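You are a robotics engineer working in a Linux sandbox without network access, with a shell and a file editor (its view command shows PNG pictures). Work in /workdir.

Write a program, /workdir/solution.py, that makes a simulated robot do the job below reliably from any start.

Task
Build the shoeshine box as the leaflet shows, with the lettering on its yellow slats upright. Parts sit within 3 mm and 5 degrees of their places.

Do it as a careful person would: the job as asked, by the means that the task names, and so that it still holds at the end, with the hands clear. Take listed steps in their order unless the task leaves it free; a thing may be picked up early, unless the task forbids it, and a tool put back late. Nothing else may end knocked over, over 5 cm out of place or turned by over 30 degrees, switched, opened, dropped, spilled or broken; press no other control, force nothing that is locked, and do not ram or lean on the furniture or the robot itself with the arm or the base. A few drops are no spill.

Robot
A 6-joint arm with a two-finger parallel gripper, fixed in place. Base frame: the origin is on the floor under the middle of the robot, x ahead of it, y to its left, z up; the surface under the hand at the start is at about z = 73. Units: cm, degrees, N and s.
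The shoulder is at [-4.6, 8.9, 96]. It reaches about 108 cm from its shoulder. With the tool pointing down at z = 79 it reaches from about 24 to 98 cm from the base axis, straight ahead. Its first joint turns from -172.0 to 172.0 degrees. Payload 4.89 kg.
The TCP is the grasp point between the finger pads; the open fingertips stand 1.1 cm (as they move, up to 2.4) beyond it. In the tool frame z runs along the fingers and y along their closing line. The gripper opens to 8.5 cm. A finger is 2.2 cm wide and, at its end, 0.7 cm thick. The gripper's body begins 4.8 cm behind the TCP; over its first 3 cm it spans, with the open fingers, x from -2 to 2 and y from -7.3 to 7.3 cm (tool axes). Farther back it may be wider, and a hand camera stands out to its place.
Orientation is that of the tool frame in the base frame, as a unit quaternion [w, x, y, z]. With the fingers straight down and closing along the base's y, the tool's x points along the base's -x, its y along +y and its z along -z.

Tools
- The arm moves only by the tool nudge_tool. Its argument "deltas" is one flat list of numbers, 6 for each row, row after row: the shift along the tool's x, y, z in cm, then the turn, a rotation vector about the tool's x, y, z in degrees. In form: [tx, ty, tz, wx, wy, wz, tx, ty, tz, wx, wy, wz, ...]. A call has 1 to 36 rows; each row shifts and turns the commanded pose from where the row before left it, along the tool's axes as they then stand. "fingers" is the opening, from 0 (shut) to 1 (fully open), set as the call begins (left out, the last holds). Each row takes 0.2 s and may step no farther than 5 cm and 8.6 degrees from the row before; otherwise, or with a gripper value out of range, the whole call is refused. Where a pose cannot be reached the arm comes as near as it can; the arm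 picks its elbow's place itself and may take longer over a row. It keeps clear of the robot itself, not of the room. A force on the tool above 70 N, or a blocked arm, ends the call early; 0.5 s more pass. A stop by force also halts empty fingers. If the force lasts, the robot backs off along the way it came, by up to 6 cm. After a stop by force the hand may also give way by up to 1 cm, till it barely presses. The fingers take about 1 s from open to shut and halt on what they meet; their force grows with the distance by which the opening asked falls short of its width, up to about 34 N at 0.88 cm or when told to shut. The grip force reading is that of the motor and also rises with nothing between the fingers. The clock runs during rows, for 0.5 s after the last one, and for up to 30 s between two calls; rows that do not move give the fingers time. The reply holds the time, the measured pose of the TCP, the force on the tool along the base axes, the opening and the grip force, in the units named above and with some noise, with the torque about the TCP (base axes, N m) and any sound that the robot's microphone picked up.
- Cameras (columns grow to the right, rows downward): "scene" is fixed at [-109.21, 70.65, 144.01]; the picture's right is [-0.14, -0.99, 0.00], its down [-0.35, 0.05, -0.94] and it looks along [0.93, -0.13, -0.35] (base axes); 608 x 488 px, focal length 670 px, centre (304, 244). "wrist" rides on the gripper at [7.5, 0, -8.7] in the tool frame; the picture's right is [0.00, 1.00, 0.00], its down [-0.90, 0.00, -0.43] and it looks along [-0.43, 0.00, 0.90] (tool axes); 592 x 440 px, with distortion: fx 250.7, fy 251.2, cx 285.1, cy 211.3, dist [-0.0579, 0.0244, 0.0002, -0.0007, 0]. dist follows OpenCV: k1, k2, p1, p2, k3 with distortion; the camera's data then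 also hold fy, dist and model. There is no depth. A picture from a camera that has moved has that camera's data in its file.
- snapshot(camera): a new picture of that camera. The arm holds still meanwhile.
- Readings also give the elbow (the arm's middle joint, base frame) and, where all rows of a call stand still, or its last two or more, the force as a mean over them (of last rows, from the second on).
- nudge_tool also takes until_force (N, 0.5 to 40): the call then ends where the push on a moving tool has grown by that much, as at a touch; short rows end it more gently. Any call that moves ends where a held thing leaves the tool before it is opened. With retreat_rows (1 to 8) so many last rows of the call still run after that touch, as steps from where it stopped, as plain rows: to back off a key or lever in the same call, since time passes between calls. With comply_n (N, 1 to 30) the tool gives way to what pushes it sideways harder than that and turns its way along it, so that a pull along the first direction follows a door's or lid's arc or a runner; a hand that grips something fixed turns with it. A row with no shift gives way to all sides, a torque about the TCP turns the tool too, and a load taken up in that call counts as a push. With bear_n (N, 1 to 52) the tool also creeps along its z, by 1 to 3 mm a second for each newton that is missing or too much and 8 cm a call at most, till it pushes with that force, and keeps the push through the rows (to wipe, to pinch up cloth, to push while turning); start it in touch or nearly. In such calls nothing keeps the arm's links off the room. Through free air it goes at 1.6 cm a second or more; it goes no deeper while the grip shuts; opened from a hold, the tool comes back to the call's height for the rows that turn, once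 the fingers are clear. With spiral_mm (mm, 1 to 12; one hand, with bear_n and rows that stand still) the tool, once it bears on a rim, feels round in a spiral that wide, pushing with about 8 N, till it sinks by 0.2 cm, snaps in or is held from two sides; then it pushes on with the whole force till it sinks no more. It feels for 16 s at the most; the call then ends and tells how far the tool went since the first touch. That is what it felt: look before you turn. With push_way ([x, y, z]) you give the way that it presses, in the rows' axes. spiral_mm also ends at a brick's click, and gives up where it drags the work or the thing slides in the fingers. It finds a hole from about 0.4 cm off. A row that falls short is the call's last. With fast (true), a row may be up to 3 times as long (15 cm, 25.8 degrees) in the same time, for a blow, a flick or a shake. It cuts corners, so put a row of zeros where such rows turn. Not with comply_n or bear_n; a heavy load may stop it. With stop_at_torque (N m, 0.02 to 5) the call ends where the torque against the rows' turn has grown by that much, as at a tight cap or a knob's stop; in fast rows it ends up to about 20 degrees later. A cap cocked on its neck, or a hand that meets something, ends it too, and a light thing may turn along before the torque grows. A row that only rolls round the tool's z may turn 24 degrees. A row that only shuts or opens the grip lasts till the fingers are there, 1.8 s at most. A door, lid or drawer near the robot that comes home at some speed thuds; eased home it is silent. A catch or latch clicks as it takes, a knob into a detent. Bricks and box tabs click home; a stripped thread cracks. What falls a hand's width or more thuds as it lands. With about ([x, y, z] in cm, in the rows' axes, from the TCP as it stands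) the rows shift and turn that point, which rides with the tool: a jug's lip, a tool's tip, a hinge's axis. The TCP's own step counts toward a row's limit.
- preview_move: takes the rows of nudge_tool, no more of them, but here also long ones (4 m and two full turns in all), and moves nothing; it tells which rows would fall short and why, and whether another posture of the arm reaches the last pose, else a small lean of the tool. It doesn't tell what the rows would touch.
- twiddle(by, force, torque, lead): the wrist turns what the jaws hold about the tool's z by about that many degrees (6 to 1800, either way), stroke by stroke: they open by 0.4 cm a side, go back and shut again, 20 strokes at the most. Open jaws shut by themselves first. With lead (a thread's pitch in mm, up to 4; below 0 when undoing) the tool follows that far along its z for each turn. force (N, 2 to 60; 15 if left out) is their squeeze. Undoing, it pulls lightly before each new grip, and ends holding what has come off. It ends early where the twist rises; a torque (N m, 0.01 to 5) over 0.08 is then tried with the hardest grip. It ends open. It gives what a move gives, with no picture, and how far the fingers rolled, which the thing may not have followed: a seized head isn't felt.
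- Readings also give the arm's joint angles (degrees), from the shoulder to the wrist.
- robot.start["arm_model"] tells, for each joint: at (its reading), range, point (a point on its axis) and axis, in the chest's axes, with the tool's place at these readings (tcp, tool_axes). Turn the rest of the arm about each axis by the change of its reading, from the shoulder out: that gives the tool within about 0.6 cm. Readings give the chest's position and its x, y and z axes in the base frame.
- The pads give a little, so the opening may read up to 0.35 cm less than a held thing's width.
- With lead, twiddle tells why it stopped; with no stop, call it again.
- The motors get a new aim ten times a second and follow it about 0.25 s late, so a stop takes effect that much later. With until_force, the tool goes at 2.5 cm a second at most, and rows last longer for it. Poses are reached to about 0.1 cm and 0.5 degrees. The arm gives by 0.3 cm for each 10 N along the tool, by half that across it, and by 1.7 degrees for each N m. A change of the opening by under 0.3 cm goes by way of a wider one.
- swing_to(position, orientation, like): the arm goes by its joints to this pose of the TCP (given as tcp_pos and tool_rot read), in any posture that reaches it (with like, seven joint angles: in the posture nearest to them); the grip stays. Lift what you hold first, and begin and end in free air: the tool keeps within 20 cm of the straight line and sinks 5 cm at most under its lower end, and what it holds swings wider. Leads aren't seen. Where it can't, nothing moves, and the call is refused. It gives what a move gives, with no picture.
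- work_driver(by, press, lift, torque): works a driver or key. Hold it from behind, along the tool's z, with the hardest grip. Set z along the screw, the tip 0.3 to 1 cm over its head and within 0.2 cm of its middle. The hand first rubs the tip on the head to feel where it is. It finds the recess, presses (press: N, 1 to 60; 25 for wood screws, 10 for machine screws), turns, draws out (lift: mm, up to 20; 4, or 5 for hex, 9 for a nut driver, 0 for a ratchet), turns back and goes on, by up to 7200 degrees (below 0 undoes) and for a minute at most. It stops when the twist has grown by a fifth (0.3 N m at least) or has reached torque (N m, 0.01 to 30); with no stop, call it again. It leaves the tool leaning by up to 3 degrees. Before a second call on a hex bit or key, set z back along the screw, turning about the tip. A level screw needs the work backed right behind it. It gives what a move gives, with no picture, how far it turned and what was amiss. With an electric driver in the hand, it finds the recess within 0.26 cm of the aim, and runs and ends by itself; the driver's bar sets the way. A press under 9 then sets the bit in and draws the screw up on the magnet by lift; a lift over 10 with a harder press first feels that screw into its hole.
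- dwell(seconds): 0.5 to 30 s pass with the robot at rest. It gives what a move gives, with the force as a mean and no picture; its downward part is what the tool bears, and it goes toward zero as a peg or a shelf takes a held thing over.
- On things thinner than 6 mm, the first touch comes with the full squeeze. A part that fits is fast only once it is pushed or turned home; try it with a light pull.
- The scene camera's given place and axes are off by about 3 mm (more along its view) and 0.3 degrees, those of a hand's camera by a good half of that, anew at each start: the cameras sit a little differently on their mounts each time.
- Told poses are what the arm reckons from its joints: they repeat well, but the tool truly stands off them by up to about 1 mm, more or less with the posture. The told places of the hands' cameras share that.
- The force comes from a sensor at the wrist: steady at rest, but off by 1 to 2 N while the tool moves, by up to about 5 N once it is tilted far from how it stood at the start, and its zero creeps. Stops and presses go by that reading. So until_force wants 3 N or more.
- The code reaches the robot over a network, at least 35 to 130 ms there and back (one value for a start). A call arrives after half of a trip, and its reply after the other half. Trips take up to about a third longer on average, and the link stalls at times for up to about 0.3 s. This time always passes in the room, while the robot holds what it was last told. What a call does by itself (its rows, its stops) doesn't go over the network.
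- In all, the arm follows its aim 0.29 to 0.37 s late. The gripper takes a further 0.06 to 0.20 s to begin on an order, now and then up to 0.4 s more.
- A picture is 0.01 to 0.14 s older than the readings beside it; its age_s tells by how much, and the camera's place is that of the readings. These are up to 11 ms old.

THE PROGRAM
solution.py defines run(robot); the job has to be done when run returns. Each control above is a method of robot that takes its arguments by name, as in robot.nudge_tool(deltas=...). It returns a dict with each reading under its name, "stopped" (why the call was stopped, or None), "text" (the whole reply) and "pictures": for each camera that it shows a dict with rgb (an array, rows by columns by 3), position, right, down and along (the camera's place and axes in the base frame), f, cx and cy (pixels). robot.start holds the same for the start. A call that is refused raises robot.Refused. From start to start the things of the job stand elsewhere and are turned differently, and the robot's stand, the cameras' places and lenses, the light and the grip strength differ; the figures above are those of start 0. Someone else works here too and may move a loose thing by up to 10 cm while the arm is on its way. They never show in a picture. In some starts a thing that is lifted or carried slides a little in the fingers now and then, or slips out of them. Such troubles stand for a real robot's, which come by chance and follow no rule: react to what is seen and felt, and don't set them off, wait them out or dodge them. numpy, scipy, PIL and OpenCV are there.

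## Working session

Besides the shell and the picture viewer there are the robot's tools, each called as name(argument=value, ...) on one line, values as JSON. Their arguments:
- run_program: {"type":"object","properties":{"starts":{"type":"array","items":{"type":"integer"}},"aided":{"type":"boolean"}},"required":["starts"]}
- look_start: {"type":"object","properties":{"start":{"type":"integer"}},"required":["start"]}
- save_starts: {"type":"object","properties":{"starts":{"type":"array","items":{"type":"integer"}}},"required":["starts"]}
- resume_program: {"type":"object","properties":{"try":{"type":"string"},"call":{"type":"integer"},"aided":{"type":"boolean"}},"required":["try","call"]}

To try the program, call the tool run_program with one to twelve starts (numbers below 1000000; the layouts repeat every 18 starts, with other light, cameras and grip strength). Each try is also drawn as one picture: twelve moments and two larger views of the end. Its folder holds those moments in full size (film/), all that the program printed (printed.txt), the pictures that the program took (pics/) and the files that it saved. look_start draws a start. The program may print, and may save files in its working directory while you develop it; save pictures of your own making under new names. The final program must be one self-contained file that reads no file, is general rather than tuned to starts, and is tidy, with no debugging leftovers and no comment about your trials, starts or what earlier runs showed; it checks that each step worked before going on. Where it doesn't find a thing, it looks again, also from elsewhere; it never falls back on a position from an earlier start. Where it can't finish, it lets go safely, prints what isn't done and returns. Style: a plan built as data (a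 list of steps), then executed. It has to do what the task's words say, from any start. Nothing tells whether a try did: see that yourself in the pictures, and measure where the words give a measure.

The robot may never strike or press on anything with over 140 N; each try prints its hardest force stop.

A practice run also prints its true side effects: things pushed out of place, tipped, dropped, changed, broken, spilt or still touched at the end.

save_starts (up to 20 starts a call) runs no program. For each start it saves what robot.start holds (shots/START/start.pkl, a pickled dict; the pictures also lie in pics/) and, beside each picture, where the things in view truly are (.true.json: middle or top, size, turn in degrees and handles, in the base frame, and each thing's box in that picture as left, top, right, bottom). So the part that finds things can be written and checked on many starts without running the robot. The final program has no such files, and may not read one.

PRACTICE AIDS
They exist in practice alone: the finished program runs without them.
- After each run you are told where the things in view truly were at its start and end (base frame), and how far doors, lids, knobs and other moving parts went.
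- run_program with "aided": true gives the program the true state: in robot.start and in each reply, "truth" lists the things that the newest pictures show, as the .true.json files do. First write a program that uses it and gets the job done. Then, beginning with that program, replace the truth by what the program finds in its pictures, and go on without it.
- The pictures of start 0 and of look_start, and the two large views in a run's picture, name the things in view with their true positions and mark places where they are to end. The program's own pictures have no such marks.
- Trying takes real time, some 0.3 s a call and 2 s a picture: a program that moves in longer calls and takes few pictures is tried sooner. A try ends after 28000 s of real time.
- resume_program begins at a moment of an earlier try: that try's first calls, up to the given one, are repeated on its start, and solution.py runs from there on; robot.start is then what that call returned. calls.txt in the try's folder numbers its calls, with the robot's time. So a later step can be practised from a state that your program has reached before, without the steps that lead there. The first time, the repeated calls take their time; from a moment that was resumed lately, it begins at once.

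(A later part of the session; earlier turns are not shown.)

```bash
cd /workdir && cat src/g_plan.py
```

```text
# ---------------------------------------------------------------- the plan

@dataclass(eq=False)
class Step:
    """One part of the box: where it sits on the floor board, the parts that guide it there,
    and the poses by which it comes to that seat."""
    name: str
    shape: Shape
    seat: np.ndarray
    guides: tuple
    way: list


def dropped(depth):
    return [shift(z=depth + 0.4)]


def threaded(depth):
    """A slat dips one end past a panel's edge and leans on that panel, so that the other end has room."""
    dip = turn(Y, 4)
    return [shift(-0.4, 0, depth + 1.4) @ dip, shift(-0.4, 0, depth) @ dip, shift(0.25, 0, depth) @ dip,
            shift(0.25, 0, depth - 0.75), shift(0, 0, depth - 0.9)]


DECK = shift(z=0.8)
PLAN = [
    Step("first end panel", PANEL, DECK @ shift(x=-SLOT_X), (FLOOR,), dropped(1.3)),
    Step("second end panel", PANEL, DECK @ shift(x=SLOT_X) @ turn(Z, 180), (FLOOR,), dropped(1.3)),
    Step("first yellow slat", SLAT, DECK @ shift(0, -GROOVE_Y, 1.75), (FLOOR, PANEL), threaded(9.5)),
    Step("second yellow slat", SLAT, DECK @ shift(0, GROOVE_Y, 1.75), (FLOOR, PANEL), threaded(9.5)),
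    Step("first notched slat", NOTCHED, DECK @ shift(0, -GROOVE_Y, 5.25), (FLOOR, PANEL), threaded(6.0)),
    Step("second notched slat", NOTCHED, DECK @ shift(0, GROOVE_Y, 5.25), (FLOOR, PANEL), threaded(6.0)),
    Step("first divider", DIVIDER, DECK @ shift(x=-NOTCH_X), (NOTCHED,), dropped(7.0)),
    Step("second divider", DIVIDER, DECK @ shift(x=NOTCH_X), (NOTCHED,), dropped(7.0)),
    Step("third divider", DIVIDER, DECK, (NOTCHED,), dropped(7.0)),
    Step("top board", TOP, DECK @ shift(z=14.2), (PANEL,), dropped(1.3)),
    Step("heel tread", HEEL, DECK @ shift(-6.7, 0, 14.9), (TOP,), dropped(1.1)),
    Step("sole tread", SOLE, DECK @ shift(6.6, 0, 14.9), (TOP,), dropped(1.1)),
]

# A flat slat is leaned on an edge of the floor board and pushed upright against it. An edge's y points outward.
LEDGES = [turn(Z, side) @ shift(along, out, 0.8) for along in either(0, 3, 6)
          for side, out in ((0, 8.2), (180, 8.2), (90, 13.5), (270, 13.5))]
LEANING = shift(z=0.08) @ turn(X, 65) @ shift(0, 0.4, -1.15)
LEANED = [turn(X, degrees) @ shift(0, 0.4, 1.57 - 1.6 / np.cos(np.radians(degrees))) for degrees in (54, 61, 44)]
STOOD_UP = [turn(X, degrees) @ shift(0, 0.45, 0.15) for degrees in (0, 14, 28)]
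PUSH_OPENING = 7.0
PUSH = [hand_pose((0, out, height - 1.6 + fingertip(PUSH_OPENING)), -90)
        for out, height in ((5.0, 6.0), (5.0, 0.45), (2.0, 0.14))]

# A flat divider is laid with its ears on the notched slats; it swings down about these lines and hangs upright.
RAILS = [DECK @ turn(Z, side) @ shift(x, 0, 7.0) for x in (2.6, 2.0, 1.4) for side in (0, 180)]
BY_THE_EARS = shift(-0.3, 0, -5.85)

HOVER = 2.6
OFFSETS = [(0, 0), (0, 0), (0.17, 0), (-0.17, 0), (0, 0.17), (0, -0.17)]  # where a seat is felt for
PLAIN, FAIR, ANY = 7.0, 11.0, 100.0  # how awkward a grip may be


@dataclass
class Job:
    """An action of the workshop on a thing, the grip by which that is taken first, and what the action is given."""
    action: str
    thing: Thing
    grip: Grip
    given: tuple


def in_seat(room, step, part):
    """Whether a part is where a step wants it, with no corner standing proud."""
    seat, shape = room.floor.T @ step.seat, part.shape
    T = min((part.T @ flip for flip in shape.flips), key=lambda T: gap(T, seat)[1])
    return (shape is step.shape and np.linalg.norm((part.middle - apply(seat, shape.middle))[:2]) < 0.33
            and gap(T, seat)[1] < 5.0 and np.abs(apply(T - seat, shape.corners)[:, 2]).max() < 0.55)


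def rate_grips(room, thing):
    """How awkward each grip is for a thing where it lies; endless where the table forbids it."""
    grips, (tips, ways, costs) = all_grips(thing.shape), grip_table(thing.shape)
    tips, slants = apply(thing.T, tips), np.degrees(np.arccos(np.clip(-ways @ thing.T[2, :3], -1, 1)))
    costs = costs + slants / 20
    costs += 4 * np.sqrt((look_up(room.racks, tips) & (tips[..., 2] < TABLE + 1.35)).mean(1))
    for grip in room.failed:
        if grip in grips:
            costs[grips.index(grip)] += 1.5
    for bump in room.bumps:
        costs += 4 * ((np.linalg.norm(tips[..., :2] - bump[:2], axis=2) < 1.5) & (tips[..., 2] < bump[2] + 0.2)).any(1)
    return np.where((slants < 52) & (tips[..., 2].min(1) > TABLE + 0.1), costs, np.inf)


def can_lift(room, thing):
    """Whether nothing lies on a thing: on its way up it gets no deeper into another than it seems to be now."""
    return all(separation(Thing(thing.shape, raised(thing.T, height)), other, 0.0) >= min(-0.3, now - 0.15)
               for other in room.things if other is not thing
               for now in [separation(thing, other, 0.0)] for height in (0.7, 1.4, 2.2, 3, 5))


def swinging(thing, grip):
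    """Tool poses that raise a lying part's top over its foot, till the part hangs straight under the hand."""
    foot, lean = pose(apply(thing.T, [0, 0, thing.shape.corners[:, 2].min()])), lean_and_yaw(thing.T)[0]
    hands = Arm.line(grip.hand, inv(grip.hold), 1.5)
    return [raised(foot, 1.2 * share) @ pose(rotation=matrix(-share * lean)) @ inv(foot) @ thing.T @ hand
            for share, hand in zip(np.linspace(0, 1, len(hands) + 1)[1:], hands)]


def can_take(room, thing, grip):
    tool = thing.T @ grip.hand
    if grip.swings and not room.passable(swinging(thing, grip)[::3], grip.width, 0.1, without=[thing]):
        return False
    return (all(room.hand_fits(tool @ shift(z=-back), grip.opening, 0.15) for back in (0, 1.5, 3, 5, 8))
            and all(room.hand_fits(raised(tool, up), grip.width, 0.1, [thing]) for up in (0, 3, 6))
            and all(room.posture(T) is not None for T in (tool, tool @ shift(z=-5), raised(tool, 3.5))))


def can_leave(room, thing, tool, width, margin=0.2):
    """Whether the hand can bring a thing down to a tool pose, open there and draw back."""
    return (slant(tool) < 52
            and all(room.hand_fits(T, width + 0.8, margin, [thing])
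                    for T in (tool, tool @ shift(z=-3), tool @ shift(z=-6), raised(tool, 3)))
            and all(room.posture(T, [thing]) is not None for T in (tool, tool @ shift(z=-6), raised(tool, 4))))


def can_seat(room, step, thing, hold, width, short=0.1):
    """Whether the hand can bring a thing to its seat, or to so far short of it."""
    seat = room.floor.T @ step.seat
    return (can_leave(room, thing, raised(seat, short) @ inv(hold), width)
            and room.passable([raised(seat @ step.way[0], up) @ inv(hold) for up in (0, HOVER)], width, 0.05,
                              thing, hold, room.box))


def usable_grips(room, thing, limit, costs=None):
    """The grips by which the hand can take a thing, the plainest first."""
    if can_lift(room, thing):
        costs = rate_grips(room, thing) if costs is None else costs
        for i in np.argsort(costs, kind="stable")[:np.count_nonzero(costs < limit)]:
            if can_take(room, thing, all_grips(thing.shape)[i]):
                yield all_grips(thing.shape)[i]


def in_the_way(room, step):
    """The loose things that lie in a step's seat or over it."""
    passage = [Thing(step.shape, raised(room.floor.T @ step.seat, up))
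               for up in np.arange(0, step.way[0][2, 3] + HOVER, 0.7)]
    return [thing for thing in room.loose if any(separation(place, thing, -0.1) < -0.1 for place in passage)]


def insertion(room, step, limit):
    """A job that takes a part straight to its seat. Those nearest to the box go first, before it hems them in."""
    blocking = in_the_way(room, step)
    for thing in sorted(room.loose, key=lambda part: room.floor.distance(part.corners).min()):
        if thing.shape is step.shape and all(other is thing for other in blocking):
            upright = np.array([grip.hold[2, 2] < -0.6 for grip in all_grips(thing.shape)])
            for grip in usable_grips(room, thing, limit, np.where(upright, rate_grips(room, thing), np.inf)):
                if any(can_seat(room, step, thing, grip.hold @ flip, grip.width) for flip in step.shape.flips):
                    return Job("insert", thing, grip, (step,))


def grips_across(room, thing, limit):
    """The plainest grips that take a flat thing by two of its edges."""
    costs = np.where([grip.width > WIDE for grip in all_grips(thing.shape)], rate_grips(room, thing), np.inf)
    return list(itertools.islice(usable_grips(room, thing, limit, costs), 40))


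def standing_up(room, slat, limit):
    """A job that leans a flat slat on an edge of the floor board."""
    grips = grips_across(room, slat, limit)
    needed = np.vstack([block(np.linspace(-10.4, 10.4, 22), (1.2, 2.2, 3.2), [0]),
                        block(either(3.8), (4.0, 5.0, 6.1), [0])])
    free = room.clearance([slat, *room.box])
    ledges = [room.floor.T @ ledge for ledge in LEDGES]
    for ledge in sorted(ledges, key=lambda T: (look_up(free, apply(T, needed)) < 0.7).sum()) if grips else []:
        later = room.imagined()
        later.twin(room, slat).T = ledge @ STOOD_UP[0]
        if (look_up(room.racks, apply(ledge, needed)).mean() < 0.04
                and room.load_fits(slat.shape, ledge @ LEANING, 0.3, [slat, *room.box])
                and room.passable([ledge @ T for T in PUSH], PUSH_OPENING, 0.3, without=[slat])
                and next(usable_grips(later, later.twin(room, slat), limit), None)):
            for grip, flip in itertools.product(grips, slat.shape.flips):
                goal = ledge @ LEANING @ flip
                if can_leave(room, slat, goal @ inv(grip.hold), grip.width - 0.1, 0.1):
                    return Job("stand_up", slat, grip, (inv(room.floor.T) @ goal, inv(room.floor.T) @ ledge))


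def hanging_up(room, divider, limit):
    """A job that lays a flat divider on the notched slats."""
    ready = sum(step.shape is NOTCHED for step in room.built) == 2
    for grip in grips_across(room, divider, limit)[:8] if ready else []:
        for rail, slope, lift, flip in itertools.product(RAILS, (25, 35, 12), (0.3, 0.7, 1.1), DIVIDER.flips):
            goal = raised(rail, lift) @ turn(Y, 90 - slope) @ BY_THE_EARS @ flip
            place = room.floor.T @ goal
            if (can_leave(room, divider, place @ inv(grip.hold), grip.width)
                    and all(room.load_fits(DIVIDER, raised(place, up), 0.2, [divider]) for up in range(3))):
                return Job("hang_up", divider, grip, (goal, rail @ BY_THE_EARS))


def topple(shape, up):
    """The way up, in its own frame, in which a shape comes to rest."""
    centre = np.average([solid.mean(0) for solid in shape.solids], 0, [hull.volume for hull in shape.hulls])
    nudges = 0.02 * unit(block(either(0, 1), either(0, 1), either(0, 1)))
    while True:
        trials = unit(up + nudges)
        heights = ((centre - shape.corners) @ trials.T).max(0)
        if heights.min() > heights[0] - 1e-4:
            return up
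        up = trials[heights.argmin()]


@functools.cache
def ways_up(shape):
    """The ways up in which a shape may be set down, and for each the one that it ends in."""
    starts = [turn(axis, degrees)[:3, 2] for axis in (X, Y) for degrees in range(0, 360, 10)]
    ends = [topple(shape, up) for up in starts]
    return np.array(starts + ends), np.array(ends + ends)


def on_table(shape, up):
    """The pose of a shape that touches the table with a way up, with its middle over the origin."""
    T = pose(rotation=Rotation.align_vectors([Z], [up])[0].as_matrix())
    return pose([*-apply(T, shape.middle)[:2], TABLE - apply(T, shape.corners)[:, 2].min()]) @ T


def free_spots(room, thing, attitude):
    """Places and turns on the table that leave room around a shape's footprint, the best first."""
    free = room.clearance([thing])
    centres = block(np.arange(LOW[0], HIGH[0], 1.5), np.arange(LOW[1], HIGH[1], 1.5), [0])
    radii = np.linalg.norm(centres[:, :2] - room.arm.base, axis=1)
    centres = centres[(look_up(free, centres) > 1.5) & (37 < radii) & (radii < 85)]
    distances = np.linalg.norm(centres - thing.middle * (1, 1, 0), axis=1)
    outline, spots = apply(attitude, thing.shape.probes[::3]), []
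    for yaw in range(0, 360, 15):
        least = look_up(free, centres[:, None] + apply(turn(Z, yaw), outline)).min(1)
        twist = gap(turn(Z, yaw) @ attitude, thing.T)[1]
        scores = np.minimum(least, 4.5) - 0.02 * distances - twist / 200
        spots += [(scores[i], pose(centres[i]) @ turn(Z, yaw)) for i in np.argsort(-scores)[:60:4] if least[i] > 1.0]
    return [T for _, T in sorted(spots, key=lambda spot: -spot[0])]


def rate_set_downs(thing, grips):
    """For each grip and each way up: how poor a way that is to set the thing down, and how far it would drop."""
    starts, ends = ways_up(thing.shape)
    tools = np.array([inv(grip.hold) for grip in grips])
    slants = np.degrees(np.arccos(np.clip(-tools[:, :3, 2] @ starts.T, -1, 1)))
    tips = np.array([apply(tool, tip_corners(grip.width, grip.opening)) for tool, grip in zip(tools, grips)])
    drops = np.maximum(0, (thing.shape.corners @ starts.T).min(0) + 0.1 - (tips @ starts.T).min(1))
    tilts = np.degrees(np.arccos(np.clip(np.abs(ends[:, 2]) if thing.shape is TOP else ends[:, 2], -1, 1)))
    costs = tilts / 4 + 3 * np.linalg.norm(starts - ends, axis=1) + slants / 20 + 5 * drops
    return np.where(slants < 50, costs, np.inf), drops, tilts


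def parking(room, thing, grip, choosy=False):
    """A pose on the free table at which a grip can leave a thing, as near to upright as may be.
    Where the thing will be easy to take again is best, and if one is choosy nothing else will do."""
    shape, (starts, ends) = thing.shape, ways_up(thing.shape)
    (costs,), (drops,), tilts = rate_set_downs(thing, [grip])
    best = costs.argmin()
    start = raised(on_table(shape, starts[best]), drops[best])
    end = pose(rotation=Rotation.align_vectors([Z], [start[:3, :3] @ ends[best]])[0].as_matrix()) @ start
    end = shape.upmost(raised(end, TABLE - apply(end, shape.corners)[:, 2].min()))
    finished = room.imagined()
    finished.parts += [Thing(step.shape, room.floor.T @ step.seat) for step in PLAN if step not in room.built]
    later, free, possible = finished.twin(room, thing), room.clearance([thing]), []
    for spot in free_spots(room, thing, start)[:200]:
        if len(possible) < 40 and can_leave(room, thing, spot @ start @ inv(grip.hold), grip.width, 0.6):
            possible.append(spot @ start)
            later.T = spot @ end
            roomy = look_up(free, apply(later.T, grip_table(shape)[0])).min(1) > 1.2
            costs = np.where(roomy, rate_grips(finished, later), np.inf)
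            if next(usable_grips(finished, later, min(3.0 + 2 * (tilts[best] > 10), np.sort(costs)[25]), costs), None):
                return possible[-1]
    return possible[0] if possible and not choosy else None


def setting_down(room, thing, limit):
    """A job that puts a thing on the free table. After two such moves, only one that rights it is of use."""
    costs, (ends, drops, tilts) = rate_grips(room, thing), rate_set_downs(thing, all_grips(thing.shape))
    idle = (thing.moves > 1) & (tilts > np.degrees(np.arccos(np.clip(thing.T[2, 2], -1, 1))) - 20)
    costs = np.where(costs < limit, costs + np.where(idle | (drops > 1.2), np.inf, ends).min(1), np.inf)
    for grip in itertools.islice(usable_grips(room, thing, np.inf, costs), 4):
        if (goal := parking(room, thing, grip, limit < ANY)) is not None:
            return Job("park", thing, grip, (goal,))


def improvement(room, thing, limit):
    """A job that leaves a thing easier to take."""
    righting = tilt(thing.T) > 40 and {SLAT: standing_up, NOTCHED: standing_up, DIVIDER: hanging_up}.get(thing.shape)
    return righting and righting(room, thing, limit) or setting_down(room, thing, limit)


def dragging(room, thing):
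    """A job that draws a lying thing, by the fingertips on its top, to where there is more room round it."""
    eye = thing.middle + 30 * Z
    depth = thing.shape.hit(apply(inv(thing.T), eye), -thing.T[2:3, :3])[0]
    standing = tilt(thing.T) < 15 and thing.shape in (PANEL, SLAT, NOTCHED, DIVIDER)
    if depth == np.inf or thing.moves > 5 or standing or thing.corners[:, 2].min() > TABLE + 2.2:
        return None
    free, points = room.clearance([thing]), apply(thing.T, thing.shape.probes)
    ways = [length * turn(Z, yaw)[:3, 0] for length in (3, 5, 8, 12) for yaw in range(0, 360, 20)]

    def merit(way):
        crossed = np.mean([look_up(room.racks, points + share * way).mean() for share in (0.25, 0.5, 0.75, 1)])
        space = np.quantile(look_up(free, points + way).clip(0, 4), (0, 0.15, 0.4)).mean()
        return space - 10 * crossed - np.linalg.norm(way) / 15

    ways = [way for way in ways if look_up(room.table, points + way).mean() > 0.97]
    for way, yaw in itertools.product(sorted(ways, key=merit, reverse=True)[:24], (0, 180, 90, -90)):
        start = hand_pose(eye - (depth - fingertip(0.0)) * Z, heading(way) + yaw)
        moves = [pose(share * way + 0.3 * Z) for share in np.linspace(0, 1, 7)]
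        if (all(room.load_fits(thing.shape, move @ thing.T, -0.1, [thing]) for move in moves[1:])
                and room.passable([raised(start, 5)] + [move @ start for move in moves], 0.0, 0.3, without=[thing])):
            return Job("drag", thing, None, (thing, start, way))


def remedy(room, future, step, limit):
    """A job that can be done now for a step that could not be done plainly as the room will be by then."""
    def without(where, part):
        emptier = where.imagined()
        emptier.twin(room, part).lost = True
        return emptier

    left = [room.twin(future, part) for part in future.loose]
    wanted = [room.twin(future, part) for part in in_the_way(future, step)] or [
        part for part in left if part.shape is step.shape]
    neighbours = [part for part in left if any(separation(part, other, 5.0) < 5.0
                                               for other in wanted + [room.floor] if other is not part)]
    for part in neighbours:
        if insertion(without(future, part), step, PLAIN) and (job := improvement(room, part, limit)):
            return job
    for part in wanted:
        if job := improvement(room, part, limit):
            return job
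    for part, neighbour in itertools.product(wanted, room.loose):
        if part is not neighbour and separation(part, neighbour, 5.0) < 5.0:
            emptier = without(room, neighbour)
            if improvement(emptier, emptier.twin(room, part), limit) and (job := improvement(room, neighbour, limit)):
                return job


def foresight(room, step):
    """A job for a part that this step or a later one could not get at."""
    future = room.imagined()
    for later in PLAN[PLAN.index(step):]:
        spare = [part for part in future.loose if part.shape is later.shape]
        if later not in room.built and spare:
            job = insertion(future, later, PLAIN)
            if job is None and (chore := remedy(room, future, later, FAIR)):
                return chore
            future.install(later, job.thing if job else spare[0])


def next_job(room, step):
    """What to do next for a step. A part that the fingers cannot take, or keep missing, is drawn into the open."""
    job = (foresight(room, step) or insertion(room, step, PLAIN) or insertion(room, step, ANY)
           or remedy(room, room, step, ANY))
    if job is None or job.thing.misses > 1:
        wanted = [part for part in room.loose if part.shape is step.shape]
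        stuck = [job.thing] if job else in_the_way(room, step) or wanted
        job = next(filter(None, (dragging(room, part) for part in stuck)), job)
    if job is None:
        raise Trouble("no part can be taken to its seat")
    return job
```

```bash
cd /workdir && cat src/h_hand.py src/i_eyes.py
```

```text
# ---------------------------------------------------------------- the hand

class Hand:
    """Moves the gripper through the room, and keeps track of what it holds and how."""

    def __init__(self, arm, room):
        self.arm, self.room = arm, room
        self.held = self.grip = None

    def move(self, path, **options):
        """Runs along a path; tells whether its end was reached."""
        arm, held = self.arm, self.held
        arrived = arm.follow(path, **options)
        if held:
            if "left the tool" in arm.stop:
                arm.rest()
            held.T = arm.tool @ self.grip.hold
            if arm.width < 0.25:
                self.held, held.lost = None, True
                raise Trouble(f"the {held.shape.name} slipped out of the fingers")
            if abs(arm.width - self.grip.width) > 0.8:
                self.grip.width, self.grip.bite = arm.width, 0.0
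                raise Trouble(f"the {held.shape.name} turned in the fingers")
        return arrived

    def go(self, T, step=3.0):
        return self.move(self.arm.line(self.arm.aim, T, step) + [T])

    def creep(self, T, step=0.5, force=6.0):
        """Moves in a line till the hand gets there or touches something."""
        return self.move(self.arm.line(self.arm.aim, T, step), until_force=force)

    def open(self, width):
        if abs(min(width, 8.5) - self.arm.width) > 0.2:
            self.move([self.arm.aim], fingers=min(1.0, width / 8.5))

    def travel(self, T, opening=8.5):
        """Goes to a pose by a clear way, and feels its way down to it."""
        arm = self.arm
        load = (self.held, self.grip.hold) if self.held else ()
        across, down = self.room.route(arm.aim, T, (arm.width, arm.width if load else opening), *load)
        if not self.move(across):
            raise Trouble("the arm was stopped on its way")
        if not load:
            self.open(opening)
        if not self.move(down + [T], until_force=9.0):
            raise Trouble("the hand met something on its way")
        arm.trim()

    def align(self, T, point):
        """Brings a point that rides with the tool to where it is at the pose T, as seen from above."""
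        arm = self.arm
        arrived = self.move(arm.line(arm.aim, T, 0.5) + [T], until_force=6.0)
        for _ in range(3):
            miss = apply(T, point) - apply(arm.tool, point)
            if arrived and np.linalg.norm(miss[:2]) > 0.05:
                self.move([pose(0.8 * miss) @ arm.aim] * 2)
        return arrived

    def press(self, goal):
        """Lowers the tool to a pose and pushes there."""
        arm = self.arm
        self.move([arm.aim] * 3)
        idle, push, free_below = arm.force[2], 0.0, np.inf
        for _ in range(14):
            above = arm.aim[2, 3] - goal[2, 3]
            if 0.4 < above < free_below and push < 3:
                self.creep(raised(arm.aim, -above - 0.2), 0.2, 9.0)
                self.move([arm.aim] * 3)
                free_below = arm.aim[2, 3] - goal[2, 3] - 0.7
            else:
                deeper = raised(arm.aim, -0.25)
                self.move(arm.line(arm.aim, deeper, 0.1) + [deeper] * 3)
            push = arm.force[2] - idle
            if push > 10 or arm.tool[2, 3] < goal[2, 3] - 1.0:
                break

    def close_on(self, thing, grip):
        """Shuts the fingers on a thing that lies between them; only lightly if it is to swing."""
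        arm = self.arm
        arm.follow([arm.aim], fingers=(grip.width - 0.17) / 8.5 if grip.swings else 0.0)
        arm.rest()
        if not -0.85 < arm.width - grip.width < 0.5 or arm.width < 0.25:
            self.open(grip.opening)
            thing.lost = True
            raise Trouble(f"the fingers missed the {thing.shape.name}")
        miss = inv(arm.tool) @ thing.T @ grip.hand
        self.held = thing
        self.grip = replace(grip, hold=shift(x=miss[0, 3], z=miss[2, 3]) @ grip.hold, width=arm.width,
                            bite=grip.bite - miss[2, 3])

    def release(self, spread=0.9):
        """Opens the fingers and draws them back."""
        self.held = None
        self.open(self.arm.width + spread)
        self.back_off()

    def back_off(self):
        arm = self.arm
        for T in (arm.aim @ shift(z=-6), arm.aim @ shift(z=-4), raised(arm.aim, 3)):
            if arm.solve(T) is not None:
                self.go(T, 1.5)
                break


# ---------------------------------------------------------------- the eyes

# Where the hand camera looks at the whole table from: bearing, radius and roll against the bearing.
SURVEYS = [[(15, 52, 0), (40, 52, 0), (65, 52, 0), (90, 54, 0), (95, 76, -90), (77, 76, -90), (59, 76, -90),
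            (41, 76, -90), (23, 70, -90), (30, 66, 110), (62, 72, 110)],
           [(100, 62, 70), (78, 82, 45), (52, 82, 45), (26, 80, 45), (5, 58, 70), (25, 44, -130), (50, 44, -130),
            (75, 50, -130)]]

# The parts that are told from the drawings on the leaflet even before that is found.
BOLD = (PANEL, FLOOR, NOTCHED, SLAT)

# The agreement with a picture that a part has at least when it is where it is thought to be.
SURE = {PANEL: 0.3, SOLE: 0.35, HEEL: 0.35, FLOOR: 0.35, TOP: 0.45, SLAT: 0.5, NOTCHED: 0.5, DIVIDER: 0.5}


def level(floor, doubt):
    """The belief that the floor board lies flat on the table, about where it is."""
    return (pose([*floor.T[:2, 3], TABLE + 0.8]) @ turn(Z, heading(floor.T[:3, 0])),
            certainty((doubt, doubt, 0.02), (0.1, 0.1, 5 * doubt)))


class Eyes:
    """Keeps what is known of the room in step with the pictures."""

    def __init__(self, robot, hand):
        self.robot, self.hand, self.arm, self.room = robot, hand, hand.arm, hand.room
        self.cameras = {"wrist": Camera(certainty(0.3, 0.2)), "scene": Camera(certainty(0.5, 0.4))}

    def look(self, camera="wrist"):
        picture, device = self.robot.snapshot(camera=camera)["pictures"][camera], self.cameras[camera]
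        device.mount = device.belief[0]
        return View(picture, device, self.arm.tool, self.arm.width, self.arm.body(self.arm.joints))

    def look_twice(self):
        return [self.look(), self.look("scene")]

    def tour(self, poses):
        """Views from as many of the poses as the arm can get to."""
        arm, hand, views = self.arm, self.hand, []
        load = (hand.held, hand.grip.hold) if hand.held else ()
        hang = arm.tool[2, 3] - hand.held.corners[:, 2].min() if load else 0.0
        for wish in poses:
            for T in [self.room.over(wish, wish[2, 3] + hang + extra) for extra in (0, 5, 10)]:
                if self.room.passable([T], arm.width if load else 8.5, 2.2, *load):
                    across, down = self.room.route(arm.aim, T, (arm.width, arm.width if load else 8.5), *load)
                    if not hand.move(across + down + [T]):
                        raise Trouble("the arm was stopped on its way")
                    if not load:
                        hand.open(8.5)
                    arm.trim()
                    views.append(self.look())
                    views[-1].clear = views[-1].clear_of(load[:1])
                    break
        return views

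    def sweep(self, stations):
        return self.tour([self.arm.from_polar([bearing, radius, TABLE + 31, 0, 0, 0, bearing + roll])
                          for bearing, radius, roll in stations])

    def circle(self, point, radius=6.0, height=22.0):
        """Views of a point from four sides."""
        swing = self.arm.swing(hand_pose(point, 0))
        rolls = np.array([-135, -45, 45, 135]) * (-1 if self.arm.polar(self.arm.aim)[6] > swing else 1)
        return self.tour([pose([*point[:2], TABLE + height]) @ turn(Z, swing + roll) @ shift(x=-radius) @ DOWN
                          for roll in rolls])

    def survey(self):
        """Finds all things, and learns how the cameras sit and where the table is free."""
        room, wrist, scene, views = self.room, self.cameras["wrist"], self.cameras["scene"], []
        for stations in SURVEYS:
            if len(room.things) <= len(room.parts):
                views += self.sweep(stations)
                white_balance(wrist, views)
                self.take_stock(BOLD, views, stations is not SURVEYS[0])
                if room.leaflet.lost and room.things:
                    room.leaflet = find_leaflet(Cloud(views), room.things)
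                self.take_stock(STOCK, views, stations is not SURVEYS[0])
        if room.floor.lost:
            raise Trouble("the floor board is not to be found")
        parts = room.loose + [room.floor]
        wrist.belief = wrist.mount, certainty(0.02, 0.1, lever=32 * Z)
        room.map_table(find_racks(views, room.things))
        view = self.look("scene")
        white_balance(scene, [view])
        beliefs = {part: (part.T, certainty(0.02, 0.1)) for part in parts}
        fit(parts, [view], room.things, (12, 9, 6, 4, 3, 2, 1.5), beliefs, [scene])
        scene.belief = scene.mount, certainty(0.12, 0.3, lever=apply(inv(view.camera), room.floor.middle))

    def take_stock(self, shapes, views, thorough):
        """Finds parts of these shapes, and by them how the hand camera sits."""
        room = self.room
        cloud = Cloud(views, without=[] if room.leaflet.lost else [room.leaflet])
        for shape in shapes:
            self.recognise(shape, STOCK[shape][1] + (tumbled(shape, (0, 1.5)) if thorough else []), cloud, views, 0.3)
        parts = [part for part in room.parts if not part.lost]
        beliefs = {} if room.floor.lost else {room.floor: level(room.floor, 10.0)}
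        fit(parts, views, room.things, (3, 2, 1.5, 1.5), beliefs, [self.cameras["wrist"]])

    def recognise(self, shape, attitudes, cloud, views, least):
        """Gives the lost parts of a shape the poses at which the views show such parts."""
        room = self.room
        lost = [part for part in room.parts if part.lost and part.shape is shape and part not in room.built.values()]
        if lost:
            for part, found in zip(lost, find(shape, len(lost), attitudes, cloud, views, room.things, least)):
                part.T, part.lost = shape.upmost(found.T), False

    def rating(self, thing, views, others, enough=25):
        """The best agreement in any view that shows enough of a thing; None if no view does."""
        return max((value for value, count in (agreement(thing, [view], others) for view in views) if count >= enough),
                   default=None)

    def confirm(self, thing, views, doubt=0.15):
        """Brings a thing's pose up to date; it counts as lost unless the views show it there."""
        fit([thing], views, self.room.things, (6, 4, 2.5, 1.5), {thing: (thing.T, certainty(doubt, 8 * doubt))})
        if (self.rating(thing, views, self.room.things, 15) or 0.0) < SURE[thing.shape] / (1 + thing.doubts / 2):
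            thing.lost, thing.doubts = True, thing.doubts + 1
            raise Trouble(f"the {thing.shape.name} is not where it was")

    def check_loose(self, views, point, reach):
        """Follows the loose things near a point and marks those that are gone; tells whether all kept still."""
        still = True
        for thing in self.room.loose:
            if thing is not self.hand.held and thing.distance([point])[0] < reach:
                trial, others = Thing(thing.shape, thing.T), [other for other in self.room.things if other is not thing]
                before, count = agreement(trial, views, others)
                if count >= 45 and before < 1.3 * SURE[thing.shape]:
                    fit([trial], views, others, (8, 6, 4, 2.5, 1.5), {trial: (thing.T, certainty(0.4, 4.0))})
                    after = agreement(trial, views, others)[0]
                    if after > max(1.3 * before, 1.3 * SURE[thing.shape]):
                        still, thing.T = still and gap(thing.T, trial.T)[0] < 0.3, trial.T
                    elif before < (0.6 if len(views) == 1 else 1.0) * SURE[thing.shape] / (1 + thing.doubts):
                        still, thing.lost, thing.doubts = False, True, thing.doubts + 1
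        return still

    def fit_box(self, views, move, doubt):
        """How well the views bear the box out (None if they hardly show it), and where, starting from a move of it."""
        box = [Thing(part.shape, move @ part.T) for part in self.room.box]
        firm = [part for part in box if part.shape is not DIVIDER]
        others = [thing for thing in self.room.things if thing not in self.room.box] + box

        def rate(camera):
            own = [view for view in views if view.device is camera]
            values, counts = np.transpose([agreement(part, own, others) for part in firm])
            return values @ counts / max(1, counts.sum()), counts.sum()

        counts = {camera: rate(camera)[1] for camera in cameras_of(views)}
        cameras = [camera for camera in counts if counts[camera] >= max(40, min(200, max(counts.values())))]
        fit(firm, [view for view in views if view.device in cameras], others,
            [reach for reach in (12, 9, 6, 4, 2.5, 1.5) if reach < 6 + 20 * doubt], {box[0]: level(box[0], doubt)},
            [camera for camera in cameras if camera is self.cameras["scene"]], rigid=True)
        return max((rate(camera)[0] for camera in cameras), default=None), box[0].T

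    def put_box(self, T):
        self.room.floor.T, self.room.floor.lost = T, False
        for step, part in self.room.built.items():
            self.room.install(step, part)

    def check_box(self, views):
        """Follows the box; tells whether it is about where it was."""
        for doubt in (0.04, 0.6):
            value, T = self.fit_box(views, np.eye(4), doubt)
            if value is None:
                return not self.room.floor.lost
            if value > 0.42 / (1 + self.room.floor.doubts / 2):
                self.put_box(T)
                return True
        self.room.floor.lost = True
        return False

    def find_box(self, views, cloud):
        """Finds a box that was moved, by an end panel or else by its floor board."""
        room = self.room
        marks = [part for part in room.box if part.shape is PANEL] or [room.floor]
        others = [thing for thing in room.things if thing not in room.box]
        moves = [found.T @ flip @ inv(mark.T) for mark in marks for flip in mark.shape.flips
                 for found in find(mark.shape, len(marks), STOCK[mark.shape][1], cloud, views, others, 0.2)]
        results = [self.fit_box(views, move, 0.5) for move in [np.eye(4)] + moves]
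        value, T = max(results, key=lambda result: (result[0] or 0.0) - gap(result[1], room.floor.T)[1] / 3000)
        if (value or 0.0) > 0.3:
            room.floor.doubts += room.floor.lost and gap(T, room.floor.T)[0] < 0.2
            self.put_box(T)

    def review(self, views, point, reach, least):
        """Checks all that lies near a point against the views, and searches them for what is lost."""
        room = self.room
        low, high = np.maximum(LOW, point[:2] - reach), np.minimum(HIGH, point[:2] + reach)
        if not self.check_box(views) or np.linalg.norm((room.floor.middle - point)[:2]) < 12:
            self.find_box(views, Cloud(views, low, high))
        self.check_loose(views, point, reach)
        heights = [part.corners[:, 2].max() - TABLE for part in room.box if part.distance([point])[0] < reach / 2]
        for shape in dict.fromkeys(part.shape for part in room.parts if part.lost and part is not room.floor):
            alike = [thing for thing in room.things if thing.shape.colours[0] == shape.colours[0]]
            cloud = Cloud(views, low, high, alike)
            doubts = min(part.doubts for part in room.parts if part.lost and part.shape is shape)
            self.recognise(shape, STOCK[shape][1], cloud, views, 0.7)
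            self.recognise(shape, STOCK[shape][1] + tumbled(shape, np.arange(0, max(heights + [0]) + 2, 1.6)),
                           cloud, views, max(least, 1.05 * SURE[shape] / (1 + doubts // 2 / 4)))

    def search(self, shape, point=None):
        """Looks round a point and round each lost part's last place, then at the whole table if need be."""
        def lost():
            return [part for part in self.room.parts
                    if part.lost and (part.shape in (shape, FLOOR) or part.doubts < 4 and part.T is not None)]

        views, places = [], [] if point is None else [point]
        for place in places + [part.middle for part in lost() if part.T is not None]:
            if place is point or lost() and all(np.linalg.norm((place - other)[:2]) > 7 for other in places):
                places.append(place)
                views += self.circle(place)
                self.review(views[-4:], place, 23.0, 0.45)
        for stations in SURVEYS:
            if lost():
                views += self.sweep(stations)
                self.review(views, np.r_[(LOW + HIGH) / 2, TABLE], 75.0, 0.3)
        for part in lost():
            part.doubts += 2
        for part in lost():
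            if part.shape in (shape, FLOOR) and not any(other.shape is part.shape for other in self.room.loose):
                raise Trouble(f"the {part.shape.name} is not to be found")

    def check_load(self, views):
        """Finds how the held part lies in the fingers by now."""
        held, grip, tool = self.hand.held, self.hand.grip, self.arm.tool
        wide, tips = grip.width > WIDE, shift(z=fingertip(grip.width))
        pads = tool @ tips @ shift(z=-grip.bite / 2) @ turn(Y, heading(-tool[2, [2, 0]]))
        turns = 2.0 if wide else 0.12, 2.0, 2.0 if held.shape in (SOLE, HEEL) else 0.12
        weight = certainty((0.08, 0.012, 0.3), turns, pads[:3, :3], pads[:3, 3] - held.middle)
        slides = [shift(z=z) for z in np.arange(0, max(grip.bite, 0) + 0.4, 0.7)]
        twists = [turn(Y, degrees) for degrees in either(8, 16, 28, 42, 58, 75)]
        twists += [shift(x=x) for x in either(1.2, 2.5)]
        twists += [turn(X, degrees) for degrees in either(9, 18, 28)] * wide
        quality, T = 0.0, tool @ grip.hold
        for changes in (slides, [slide @ twist for slide in slides[::2] for twist in twists]):
            if quality < 1.35 * SURE[held.shape]:
                starts = [pads @ change @ inv(pads) @ tool @ grip.hold for change in changes]
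                value = best_fit(held, views, self.room.things, starts, weight)
                if value > max(0.2, quality + 0.08):
                    quality, T = value, held.T
        held.T, hold = T, inv(tool) @ T
        grip.bite -= (inv(tips) @ hold @ inv(grip.hold) @ tips)[2, 3]
        grip.hold = hold

    def seat(self, step, views):
        """Where a step's seat is, going by the parts that guide the new one into it."""
        room = self.room
        guides = [part for part in room.box if part.shape in step.guides]
        trials = [Thing(part.shape, part.T) for part in guides]
        fit(trials, views, [thing for thing in room.things if thing not in guides], (2.5, 1.5),
            {trials[0]: (trials[0].T, certainty((0.08, 0.08, 0.03), (0.1, 0.1, 0.4)))}, rigid=True)
        return trials[0].T @ inv(guides[0].T) @ room.floor.T @ step.seat

    def sits(self, step, part, views):
        """Whether the views show a part in its seat. The part gets the pose at which they show it."""
        seat = self.room.floor.T @ step.seat
        part.T = seat
        views = [view for view in views if agreement(part, [view], self.room.things)[1] > 12]
        best_fit(part, views or [self.look()], self.room.things, [raised(seat, up) for up in (0, 0.7, 1.4)],
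                 certainty(0.2, 2.0), 0.08)
        return (in_seat(self.room, step, part)
                and (self.rating(part, views, self.room.things, 15) or 0.0) > 0.8 * SURE[part.shape])
```

```bash
cd /workdir && cat src/j_work.py; cat dev/rp.py dev/rl.py dev/ed.py dev/build.sh
```

```text
# ---------------------------------------------------------------- the work

class Workshop:
    """Carries out the steps of the plan, and puts right what goes wrong."""

    def __init__(self, robot):
        self.arm = Arm(robot)
        self.room = Room(self.arm)
        self.hand = Hand(self.arm, self.room)
        self.eyes = Eyes(robot, self.hand)
        self.origins = []

    def approach(self, thing, grip):
        """Brings the open fingers to just before a thing, looking at it twice on the way."""
        room, hand, eyes = self.room, self.hand, self.eyes
        tool = thing.T @ grip.hand
        perches = [tool @ shift(z=-11), room.over(tool @ shift(z=-5), tool[2, 3] + 10), tool @ shift(z=-5)]
        perch, opening = next(((T, opening) for opening in (8.5, grip.opening) for T in perches
                               if room.passable([T], opening, 0.5)), (perches[-1], grip.opening))
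        hand.travel(perch, opening)
        views = [eyes.look()]
        eyes.confirm(thing, views)
        check_way_round(thing, views, room.things)
        distance, angle = gap(tool, thing.T @ grip.hand)
        if not eyes.check_loose(views, thing.middle, 8.0) or distance > 0.4 or angle > 10:
            raise Trouble(f"things have shifted about the {thing.shape.name}")
        hand.open(grip.opening)
        hand.go(thing.T @ grip.hand @ shift(z=-5))
        eyes.confirm(thing, [eyes.look()], 0.08)

    def pick(self, thing, grip):
        arm, hand = self.arm, self.hand
        self.approach(thing, grip)
        tool = above_table(thing.T @ grip.hand, grip)
        if not (hand.creep(tool @ shift(z=-0.9)) and hand.creep(tool, 0.2, 4.0)):
            hand.go(arm.aim @ shift(z=-0.1))
        try:
            if -(inv(tool) @ arm.tool)[2, 3] > min(0.6 * grip.bite, grip.bite - 0.22):
                raise Trouble(f"the fingers met something beside the {thing.shape.name}")
            hand.close_on(thing, grip)
        except Trouble:
            self.room.bumps += [*apply(arm.tool, block([0], both(grip.opening / 2 + 0.3), [fingertip(grip.opening)]))]
            thing.misses += 1
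            raise
        self.origins, bite, thing.misses = [] if grip.swings else [thing.T], hand.grip.bite, 0
        if grip.swings:
            if not hand.move(swinging(thing, grip)):
                raise Trouble(f"the {thing.shape.name} does not swing up")
            hand.move([arm.aim] * 5, fingers=0.0)
        hand.go(next(T for T in (raised(arm.aim, up) for up in (6, 4.5, 3.5, 0)) if arm.solve(T) is not None), 1.0)
        self.eyes.check_load(self.eyes.look_twice())
        if hand.grip.bite < 0.5 * bite - 0.1:
            raise Trouble(f"the {thing.shape.name} slid in the fingers")

    def lower(self, goal, beyond=0.3):
        """Brings the held part down to a pose, till it touches."""
        arm, room, hand, thing = self.arm, self.room, self.hand, self.hand.held
        tool = goal @ inv(hand.grip.hold)
        if not 0 < (arm.aim - tool)[2, 3] < 7 or np.linalg.norm((arm.aim - tool)[:2, 3]) > 1:
            hand.travel(raised(tool, 3.5))
            self.eyes.check_load(self.eyes.look_twice())
            tool = goal @ inv(hand.grip.hold)
        tool = above_table(tool, hand.grip)
        if not room.hand_fits(tool, hand.grip.width + 0.6, 0.0, [thing]) or room.posture(tool, [thing]) is None:
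            raise Trouble(f"the hand has no room to set the {thing.shape.name} down")
        above = pose([*tool[:2, 3], arm.aim[2, 3]], tool[:3, :3])
        if not (hand.align(above, apply(hand.grip.hold, thing.shape.middle))
                and hand.creep(raised(arm.aim, (tool - above)[2, 3] + 0.7))
                and hand.creep(raised(arm.aim, -0.7 - beyond), 0.1, 3.0)):
            hand.go(raised(arm.aim, 0.05))

    def set_down(self, goal, rest=None):
        """Lets go of the held part at a pose, and checks whether it rests where it is meant to."""
        thing = self.hand.held
        self.lower(goal)
        self.hand.release()
        thing.T, thing.moves = goal if rest is None else rest, thing.moves + 1
        try:
            self.eyes.confirm(thing, [self.eyes.look()], 0.25)
        except Trouble:
            thing.doubts = 0

    def park(self, goal):
        """Puts the held part on the free table, in the way that suits how it is held by now."""
        better = parking(self.room, self.hand.held, self.hand.grip)
        self.set_down(goal if better is None else better)

    def hang_up(self, goal, rest):
        """Lays the held divider on the notched slats, where it comes to hang upright."""
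        self.hover(goal, 3.5)
        self.set_down(self.room.floor.T @ goal, self.room.floor.T @ rest)

    def drag(self, thing, start, way):
        """Rests the shut fingers lightly on a lying thing and draws it along the table."""
        arm, hand = self.arm, self.hand
        hand.travel(raised(start, 5.0), 0.0)
        self.eyes.confirm(thing, [self.eyes.look()])
        if not (hand.creep(raised(start, 0.7)) and hand.creep(raised(start, -1.5), 0.1, 3.0)):
            hand.go(raised(arm.aim, -0.12))
            hand.creep(pose(way) @ arm.aim, 0.5, 15.0)
        hand.back_off()
        thing.T, thing.lost, thing.misses, thing.moves = pose(way) @ thing.T, True, 0, thing.moves + 1

    def stand_up(self, goal, ledge):
        """Leans the held slat on a ledge and pushes its foot in, till it stands upright."""
        room, hand, eyes, slat = self.room, self.hand, self.eyes, self.hand.held
        self.hover(goal, 3.0)
        self.lower(room.floor.T @ goal, 0.0)
        hand.release(0.7)
        slat.T = room.floor.T @ ledge @ LEANED[0]
        hand.travel(room.floor.T @ ledge @ PUSH[0], PUSH_OPENING)
        views = [eyes.look()]
        eyes.check_box(views)
        best_fit(slat, views, room.things, [room.floor.T @ ledge @ T for T in LEANED], certainty(0.4, 3.0))
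        eyes.confirm(slat, views)
        before, behind, pushed = (room.floor.T @ ledge @ T for T in PUSH)
        if not hand.creep(behind, force=4.0):
            room.racks |= covered([apply(behind, block(both(1.1), both(4.0), [0]))])
            raise Trouble("the fingers met something beside the floor board")
        hand.creep(pushed, 0.15, 5.0)
        hand.go(self.arm.aim @ shift(x=1.0, z=-0.2), 0.3)
        hand.go(before)
        views = [eyes.look()]
        best_fit(slat, views, room.things, [room.floor.T @ ledge @ T for T in STOOD_UP], certainty(0.25, 3.0), 0.0)
        eyes.confirm(slat, views)

    def hover(self, goal, height):
        """Holds the part above a pose on the box, and measures both; gives the views."""
        room, hand, eyes = self.room, self.hand, self.eyes
        for _ in range(3):
            tool = raised(room.floor.T @ goal, height) @ inv(hand.grip.hold)
            hand.travel(tool)
            views = eyes.look_twice()
            eyes.check_load(views)
            if not eyes.check_box(views):
                eyes.search(FLOOR)
            elif gap(tool, raised(room.floor.T @ goal, height) @ inv(hand.grip.hold))[0] < 1.5:
                return views
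        raise Trouble("the box and the part do not keep still")

    def insert(self, step):
        """Brings the held part into its seat and lets go of it."""
        arm, room, hand, eyes, part = self.arm, self.room, self.hand, self.eyes, self.hand.held
        for offset in OFFSETS:
            flip = next((flip for flip in part.shape.flips
                         if can_seat(room, step, part, hand.grip.hold @ flip, hand.grip.width - 0.2, 0.55)), None)
            if flip is None:
                raise Trouble(f"the {part.shape.name} cannot reach its seat as it is held")
            hand.grip.hold, self.origins = hand.grip.hold @ flip, [origin @ flip for origin in self.origins]
            views = self.hover(step.seat @ step.way[0], HOVER)
            seat = eyes.seat(step, views[:1]) @ shift(*offset)
            entry, *way, goal = (seat @ T @ inv(hand.grip.hold) for T in step.way + [np.eye(4)])
            if hand.align(entry, apply(hand.grip.hold, [0, 0, part.shape.corners[:, 2].min()])):
                fix = arm.aim @ inv(entry)
                if all(hand.creep(fix @ T, 0.25, 12.0) for T in way):
                    hand.press(goal)
                    hand.go(raised(arm.aim, 0.3))
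                    eyes.check_load(eyes.look_twice())
                    if np.abs(apply(part.T - seat, part.shape.corners)[:, 2]).max() < 0.55:
                        break
            hand.go(raised(arm.aim, max(0.0, (entry - arm.aim)[2, 3]) + 1.0), 0.5)
        else:
            raise Trouble(f"the {part.shape.name} does not go into its seat")
        hand.release()
        part.T = seat
        views = eyes.look_twice()
        eyes.check_box(views)
        if not (eyes.sits(step, part, views) or eyes.sits(step, part, eyes.circle(part.middle, 9.0, 25.0))):
            part.lost = True
            raise Trouble(f"the {part.shape.name} does not sit in its place")
        room.install(step, part)

    def do(self, job):
        try:
            if job.grip:
                self.pick(job.thing, job.grip)
            getattr(self, job.action)(*job.given)
        except Trouble:
            if not job.thing.lost:
                self.room.failed.append(job.grip)
            raise

    def let_go(self):
        """Frees the hand: a held part goes back, or to the free table, or else straight down."""
        arm, room, hand, part = self.arm, self.room, self.hand, self.hand.held
        if not part:
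            hand.back_off()
        for origin in self.origins + [None]:
            try:
                if hand.held and (goal := parking(room, part, hand.grip) if origin is None else origin) is not None:
                    self.set_down(goal)
            except Trouble as trouble:
                note(trouble)
        if hand.held:
            hand.creep(raised(arm.aim, TABLE - part.corners[:, 2].min() - 0.3), 0.3, 4.0)
            part.lost = True
            hand.release()

    def doubt(self, step):
        """Has the parts for a step that seems impossible searched for afresh; gives the place to look at first."""
        wanted = [part for part in self.room.loose if part.shape is step.shape and part is not self.hand.held]
        for part in wanted:
            part.lost = True
        return (wanted + [self.room.floor])[0].middle

    def carry_out(self, step):
        """Works till a step is done; tells whether it is."""
        room, patience, scene = self.room, 12, None
        for _ in range(24):
            if step in room.built or patience <= 0:
                break
            job = None
            try:
                if scene is not None:
                    self.let_go()
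                self.eyes.search(step.shape, scene)
                scene = None
                if seated := [part for part in room.loose if in_seat(room, step, part)]:
                    room.install(step, seated[0])
                else:
                    self.do(job := next_job(room, step))
            except Exception as trouble:
                note(f"{step.name}: {trouble}")
                patience, scene = (patience - 1, self.arm.tool[:3, 3]) if job else (patience - 3, self.doubt(step))
        return step in room.built

    def inspect(self):
        """Looks at the box from all sides; parts that are not in their places count as loose again."""
        room, eyes = self.room, self.eyes
        views = eyes.circle(room.floor.middle, 13.0, 25.0) + [eyes.look("scene")]
        if not eyes.check_box(views):
            eyes.search(FLOOR)
            return False
        for step, part in list(room.built.items()):
            if eyes.sits(step, part, views):
                room.install(step, part)
            else:
                note(f"{step.name}: it is not in its place")
                part.lost = True
                del room.built[step]
        return len(room.built) == len(PLAN)

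    def withdraw(self):
        try:
            if self.hand.held or self.arm.tool[2, 3] < TABLE + 20:
                self.let_go()
            self.hand.travel(self.room.over(self.arm.home, TABLE + 32))
        except Exception as trouble:
            note(trouble)


def run(robot):
    shop = Workshop(robot)
    try:
        shop.eyes.survey()
        for _ in range(3):
            if not all(shop.carry_out(step) for step in PLAN) or shop.inspect():
                break
    except Exception as trouble:
        note(trouble)
    shop.withdraw()
    undone = [step.name for step in PLAN if step not in shop.room.built]
    note("Not done: " + ", ".join(undone) if undone else "The shoeshine box is built.")
# planner replay: rp.py RUN CALL stepidx  (also usable as lib)
import sys; _b=sys.argv[1:]; sys.argv=['x','lib']
exec(open('/workdir/dev/rl.py').read())
def plan_room(run,call):
    states,table,racks,cams=pickle.load(open(f'/workdir/runs/{run}/states.pkl','rb'))
    c=min(k for k in states if k>=call); room=room_at(states[c],table,racks)
    r=types.SimpleNamespace(start=pickle.load(open(f'/workdir/shots/{int(run.split("start")[1])%18}/start.pkl','rb')))
    room.arm=Arm(r)
    room.map_table([]); room.table,room.racks=table,racks
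    return room
def why(room,th,step,n=int(os.environ.get('N',4))):
    costs=rate_grips(room,th); G=all_grips(th.shape); print(th.shape.name,th.middle,th.T[2,:3],'lift',can_lift(room,th),'finite',np.isfinite(costs).sum())
    for i in np.argsort(costs)[:min(n,np.isfinite(costs).sum())]:
        g=G[i]; tool=th.T@g.hand
        print(f'{costs[i]:.1f} w{g.width} o{g.opening:.1f} b{g.bite:.2f} slant {slant(tool):.0f}','swing',g.swings and room.passable(swinging(th,g)[::3],g.width,0.1,without=[th]),
          'fits',[int(room.hand_fits(tool@shift(z=-b),g.opening,0.15)) for b in (0,1.5,3,5,8)],'post',[int(room.posture(T) is not None) for T in (tool,tool@shift(z=-5),raised(tool,3.5))],
          'seat',[bool(can_seat(room,step,th,g.hold@f,g.width)) for f in step.shape.flips])
if _b and _b[0]!='lib':
    room=plan_room(_b[0],int(_b[1])); step=PLAN[int(_b[2])]
    for th in room.loose:
        if th.shape is step.shape: why(room,th,step)
    t=time.time(); job=next_job(room,step); print(job.action,job.thing.shape.name,job.grip and (job.grip.cost,job.grip.width,job.grip.bite,slant(job.thing.T@job.grip.hand)),job.thing.middle,job.given[-1] if job.action=='drag' else '',round(time.time()-t))
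# replays check_load on saved shots: rl.py RUN...
import sys; _a=sys.argv[1:]; sys.argv=sys.argv[:1]; __name__='x'
exec(open('/workdir/dev/show.py').read())
import types
def rebuild(run):
    states,table,racks,cams=pickle.load(open(f'/workdir/runs/{run}/states.pkl','rb'))
    C={}
    for k,(m,b) in cams.items():
        c=Camera(None); c.mount=m; c.balance=b
        c.belief=(m,certainty(0.02,0.1,lever=32*Z) if k=='wrist' else certainty(0.12,0.3,lever=apply(inv(next(s for s in shots(run).values() if s["camera"]=="scene")["told"]),next(p[1] for p in states[max(states)]["parts"] if p[0]=="floor board")[:3,3]))); C[k]=c
    return states,table,racks,C
def room_at(st,table,racks):
    room=Room(None); room.table,room.racks=table,racks
    for p,(n,T,lost,moves,doubts) in zip(room.parts,st['parts']): p.T,p.lost,p.moves,p.doubts=T,lost,moves,doubts
    room.leaflet=Thing(LEAFLET,st['leaflet']); room.bumps=st['bumps']
    room.built={s:room.parts[st['built'][s.name]] for s in PLAN if s.name in st['built']}
    return room
def eyes_at(st,table,racks,C,tool):
    room=room_at(st,table,racks); arm=types.SimpleNamespace(tool=tool); hand=Hand(arm,room)
    if st['held']:
        hand.held=room.parts[st['held'][0]]; hand.grip=Grip(**{'swings':False,**st['held'][1]}); hand.held.T=tool@hand.grip.hold
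    e=Eyes(None,hand); e.cameras=C; return e
def view_of(s,C):
    v=mkview(s); v.device=C[s['camera']]; return v
def delta(A,B,shape): return (apply(B,shape.middle)-apply(A,shape.middle)).round(2), np.degrees(rotvec(B@inv(A))).round(1)
if _a and _a[0]!='lib':
  only=os.environ.get('ONLY')
  for run in _a:
    S=shots(run); states,table,racks,C=rebuild(run); calls=sorted(S); chain=None; last=None
    for c,d in zip(calls,calls[1:]):
        st=states[c]
        if not st['held']: chain=None; continue
        if d==c+1 and S[d]['camera']=='scene':
            e=eyes_at(st,table,racks,C,S[c]['tool']); h=e.hand
            if only and only not in h.held.shape.name: continue
            H0=h.grip.hold
            if chain is None: first=H0; chain=(H0,h.grip.bite); print()
            flip=min(h.held.shape.flips,key=lambda f:gap(chain[0]@f,H0)[1]); first=first@flip
            h.grip.hold,h.grip.bite=chain[0]@flip,chain[1]; h.held.T=S[c]['tool']@h.grip.hold
            views=[view_of(S[c],C),view_of(S[d],C)]; t=time.time()
            e.check_load(views); chain=(h.grip.hold,h.grip.bite)
            nxt=states[calls[calls.index(d)+1]] if d!=calls[-1] else None
            old=nxt['held'][1]['hold'] if nxt and nxt['held'] else None
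            if old is not None: old=min((old@f for f in h.held.shape.flips),key=lambda T:gap(T,first)[1])
            print(run[-2:],d,h.held.shape.name[:7],'pitch',round(heading(-S[c]['tool'][2,[2,0]])),'new',*delta(first,h.grip.hold,h.held.shape),[round(float(agreement(h.held,[v],e.room.things)[0]),2) for v in views],'old',*(delta(first,old,h.held.shape) if old is not None else ()),f'{time.time()-t:.1f}s')
def sub(f,a,b):
    f='/workdir/src/'+f if not f.startswith(('/','dev')) else f
    s=open(f).read(); assert s.count(a)==1,(f,s.count(a),a); open(f,'w').write(s.replace(a,b))
cd /workdir; cat src/*.py dev/debug.py "$@" > solution.py; python3 -c "
import ast;ast.parse(open('solution.py').read())"
```

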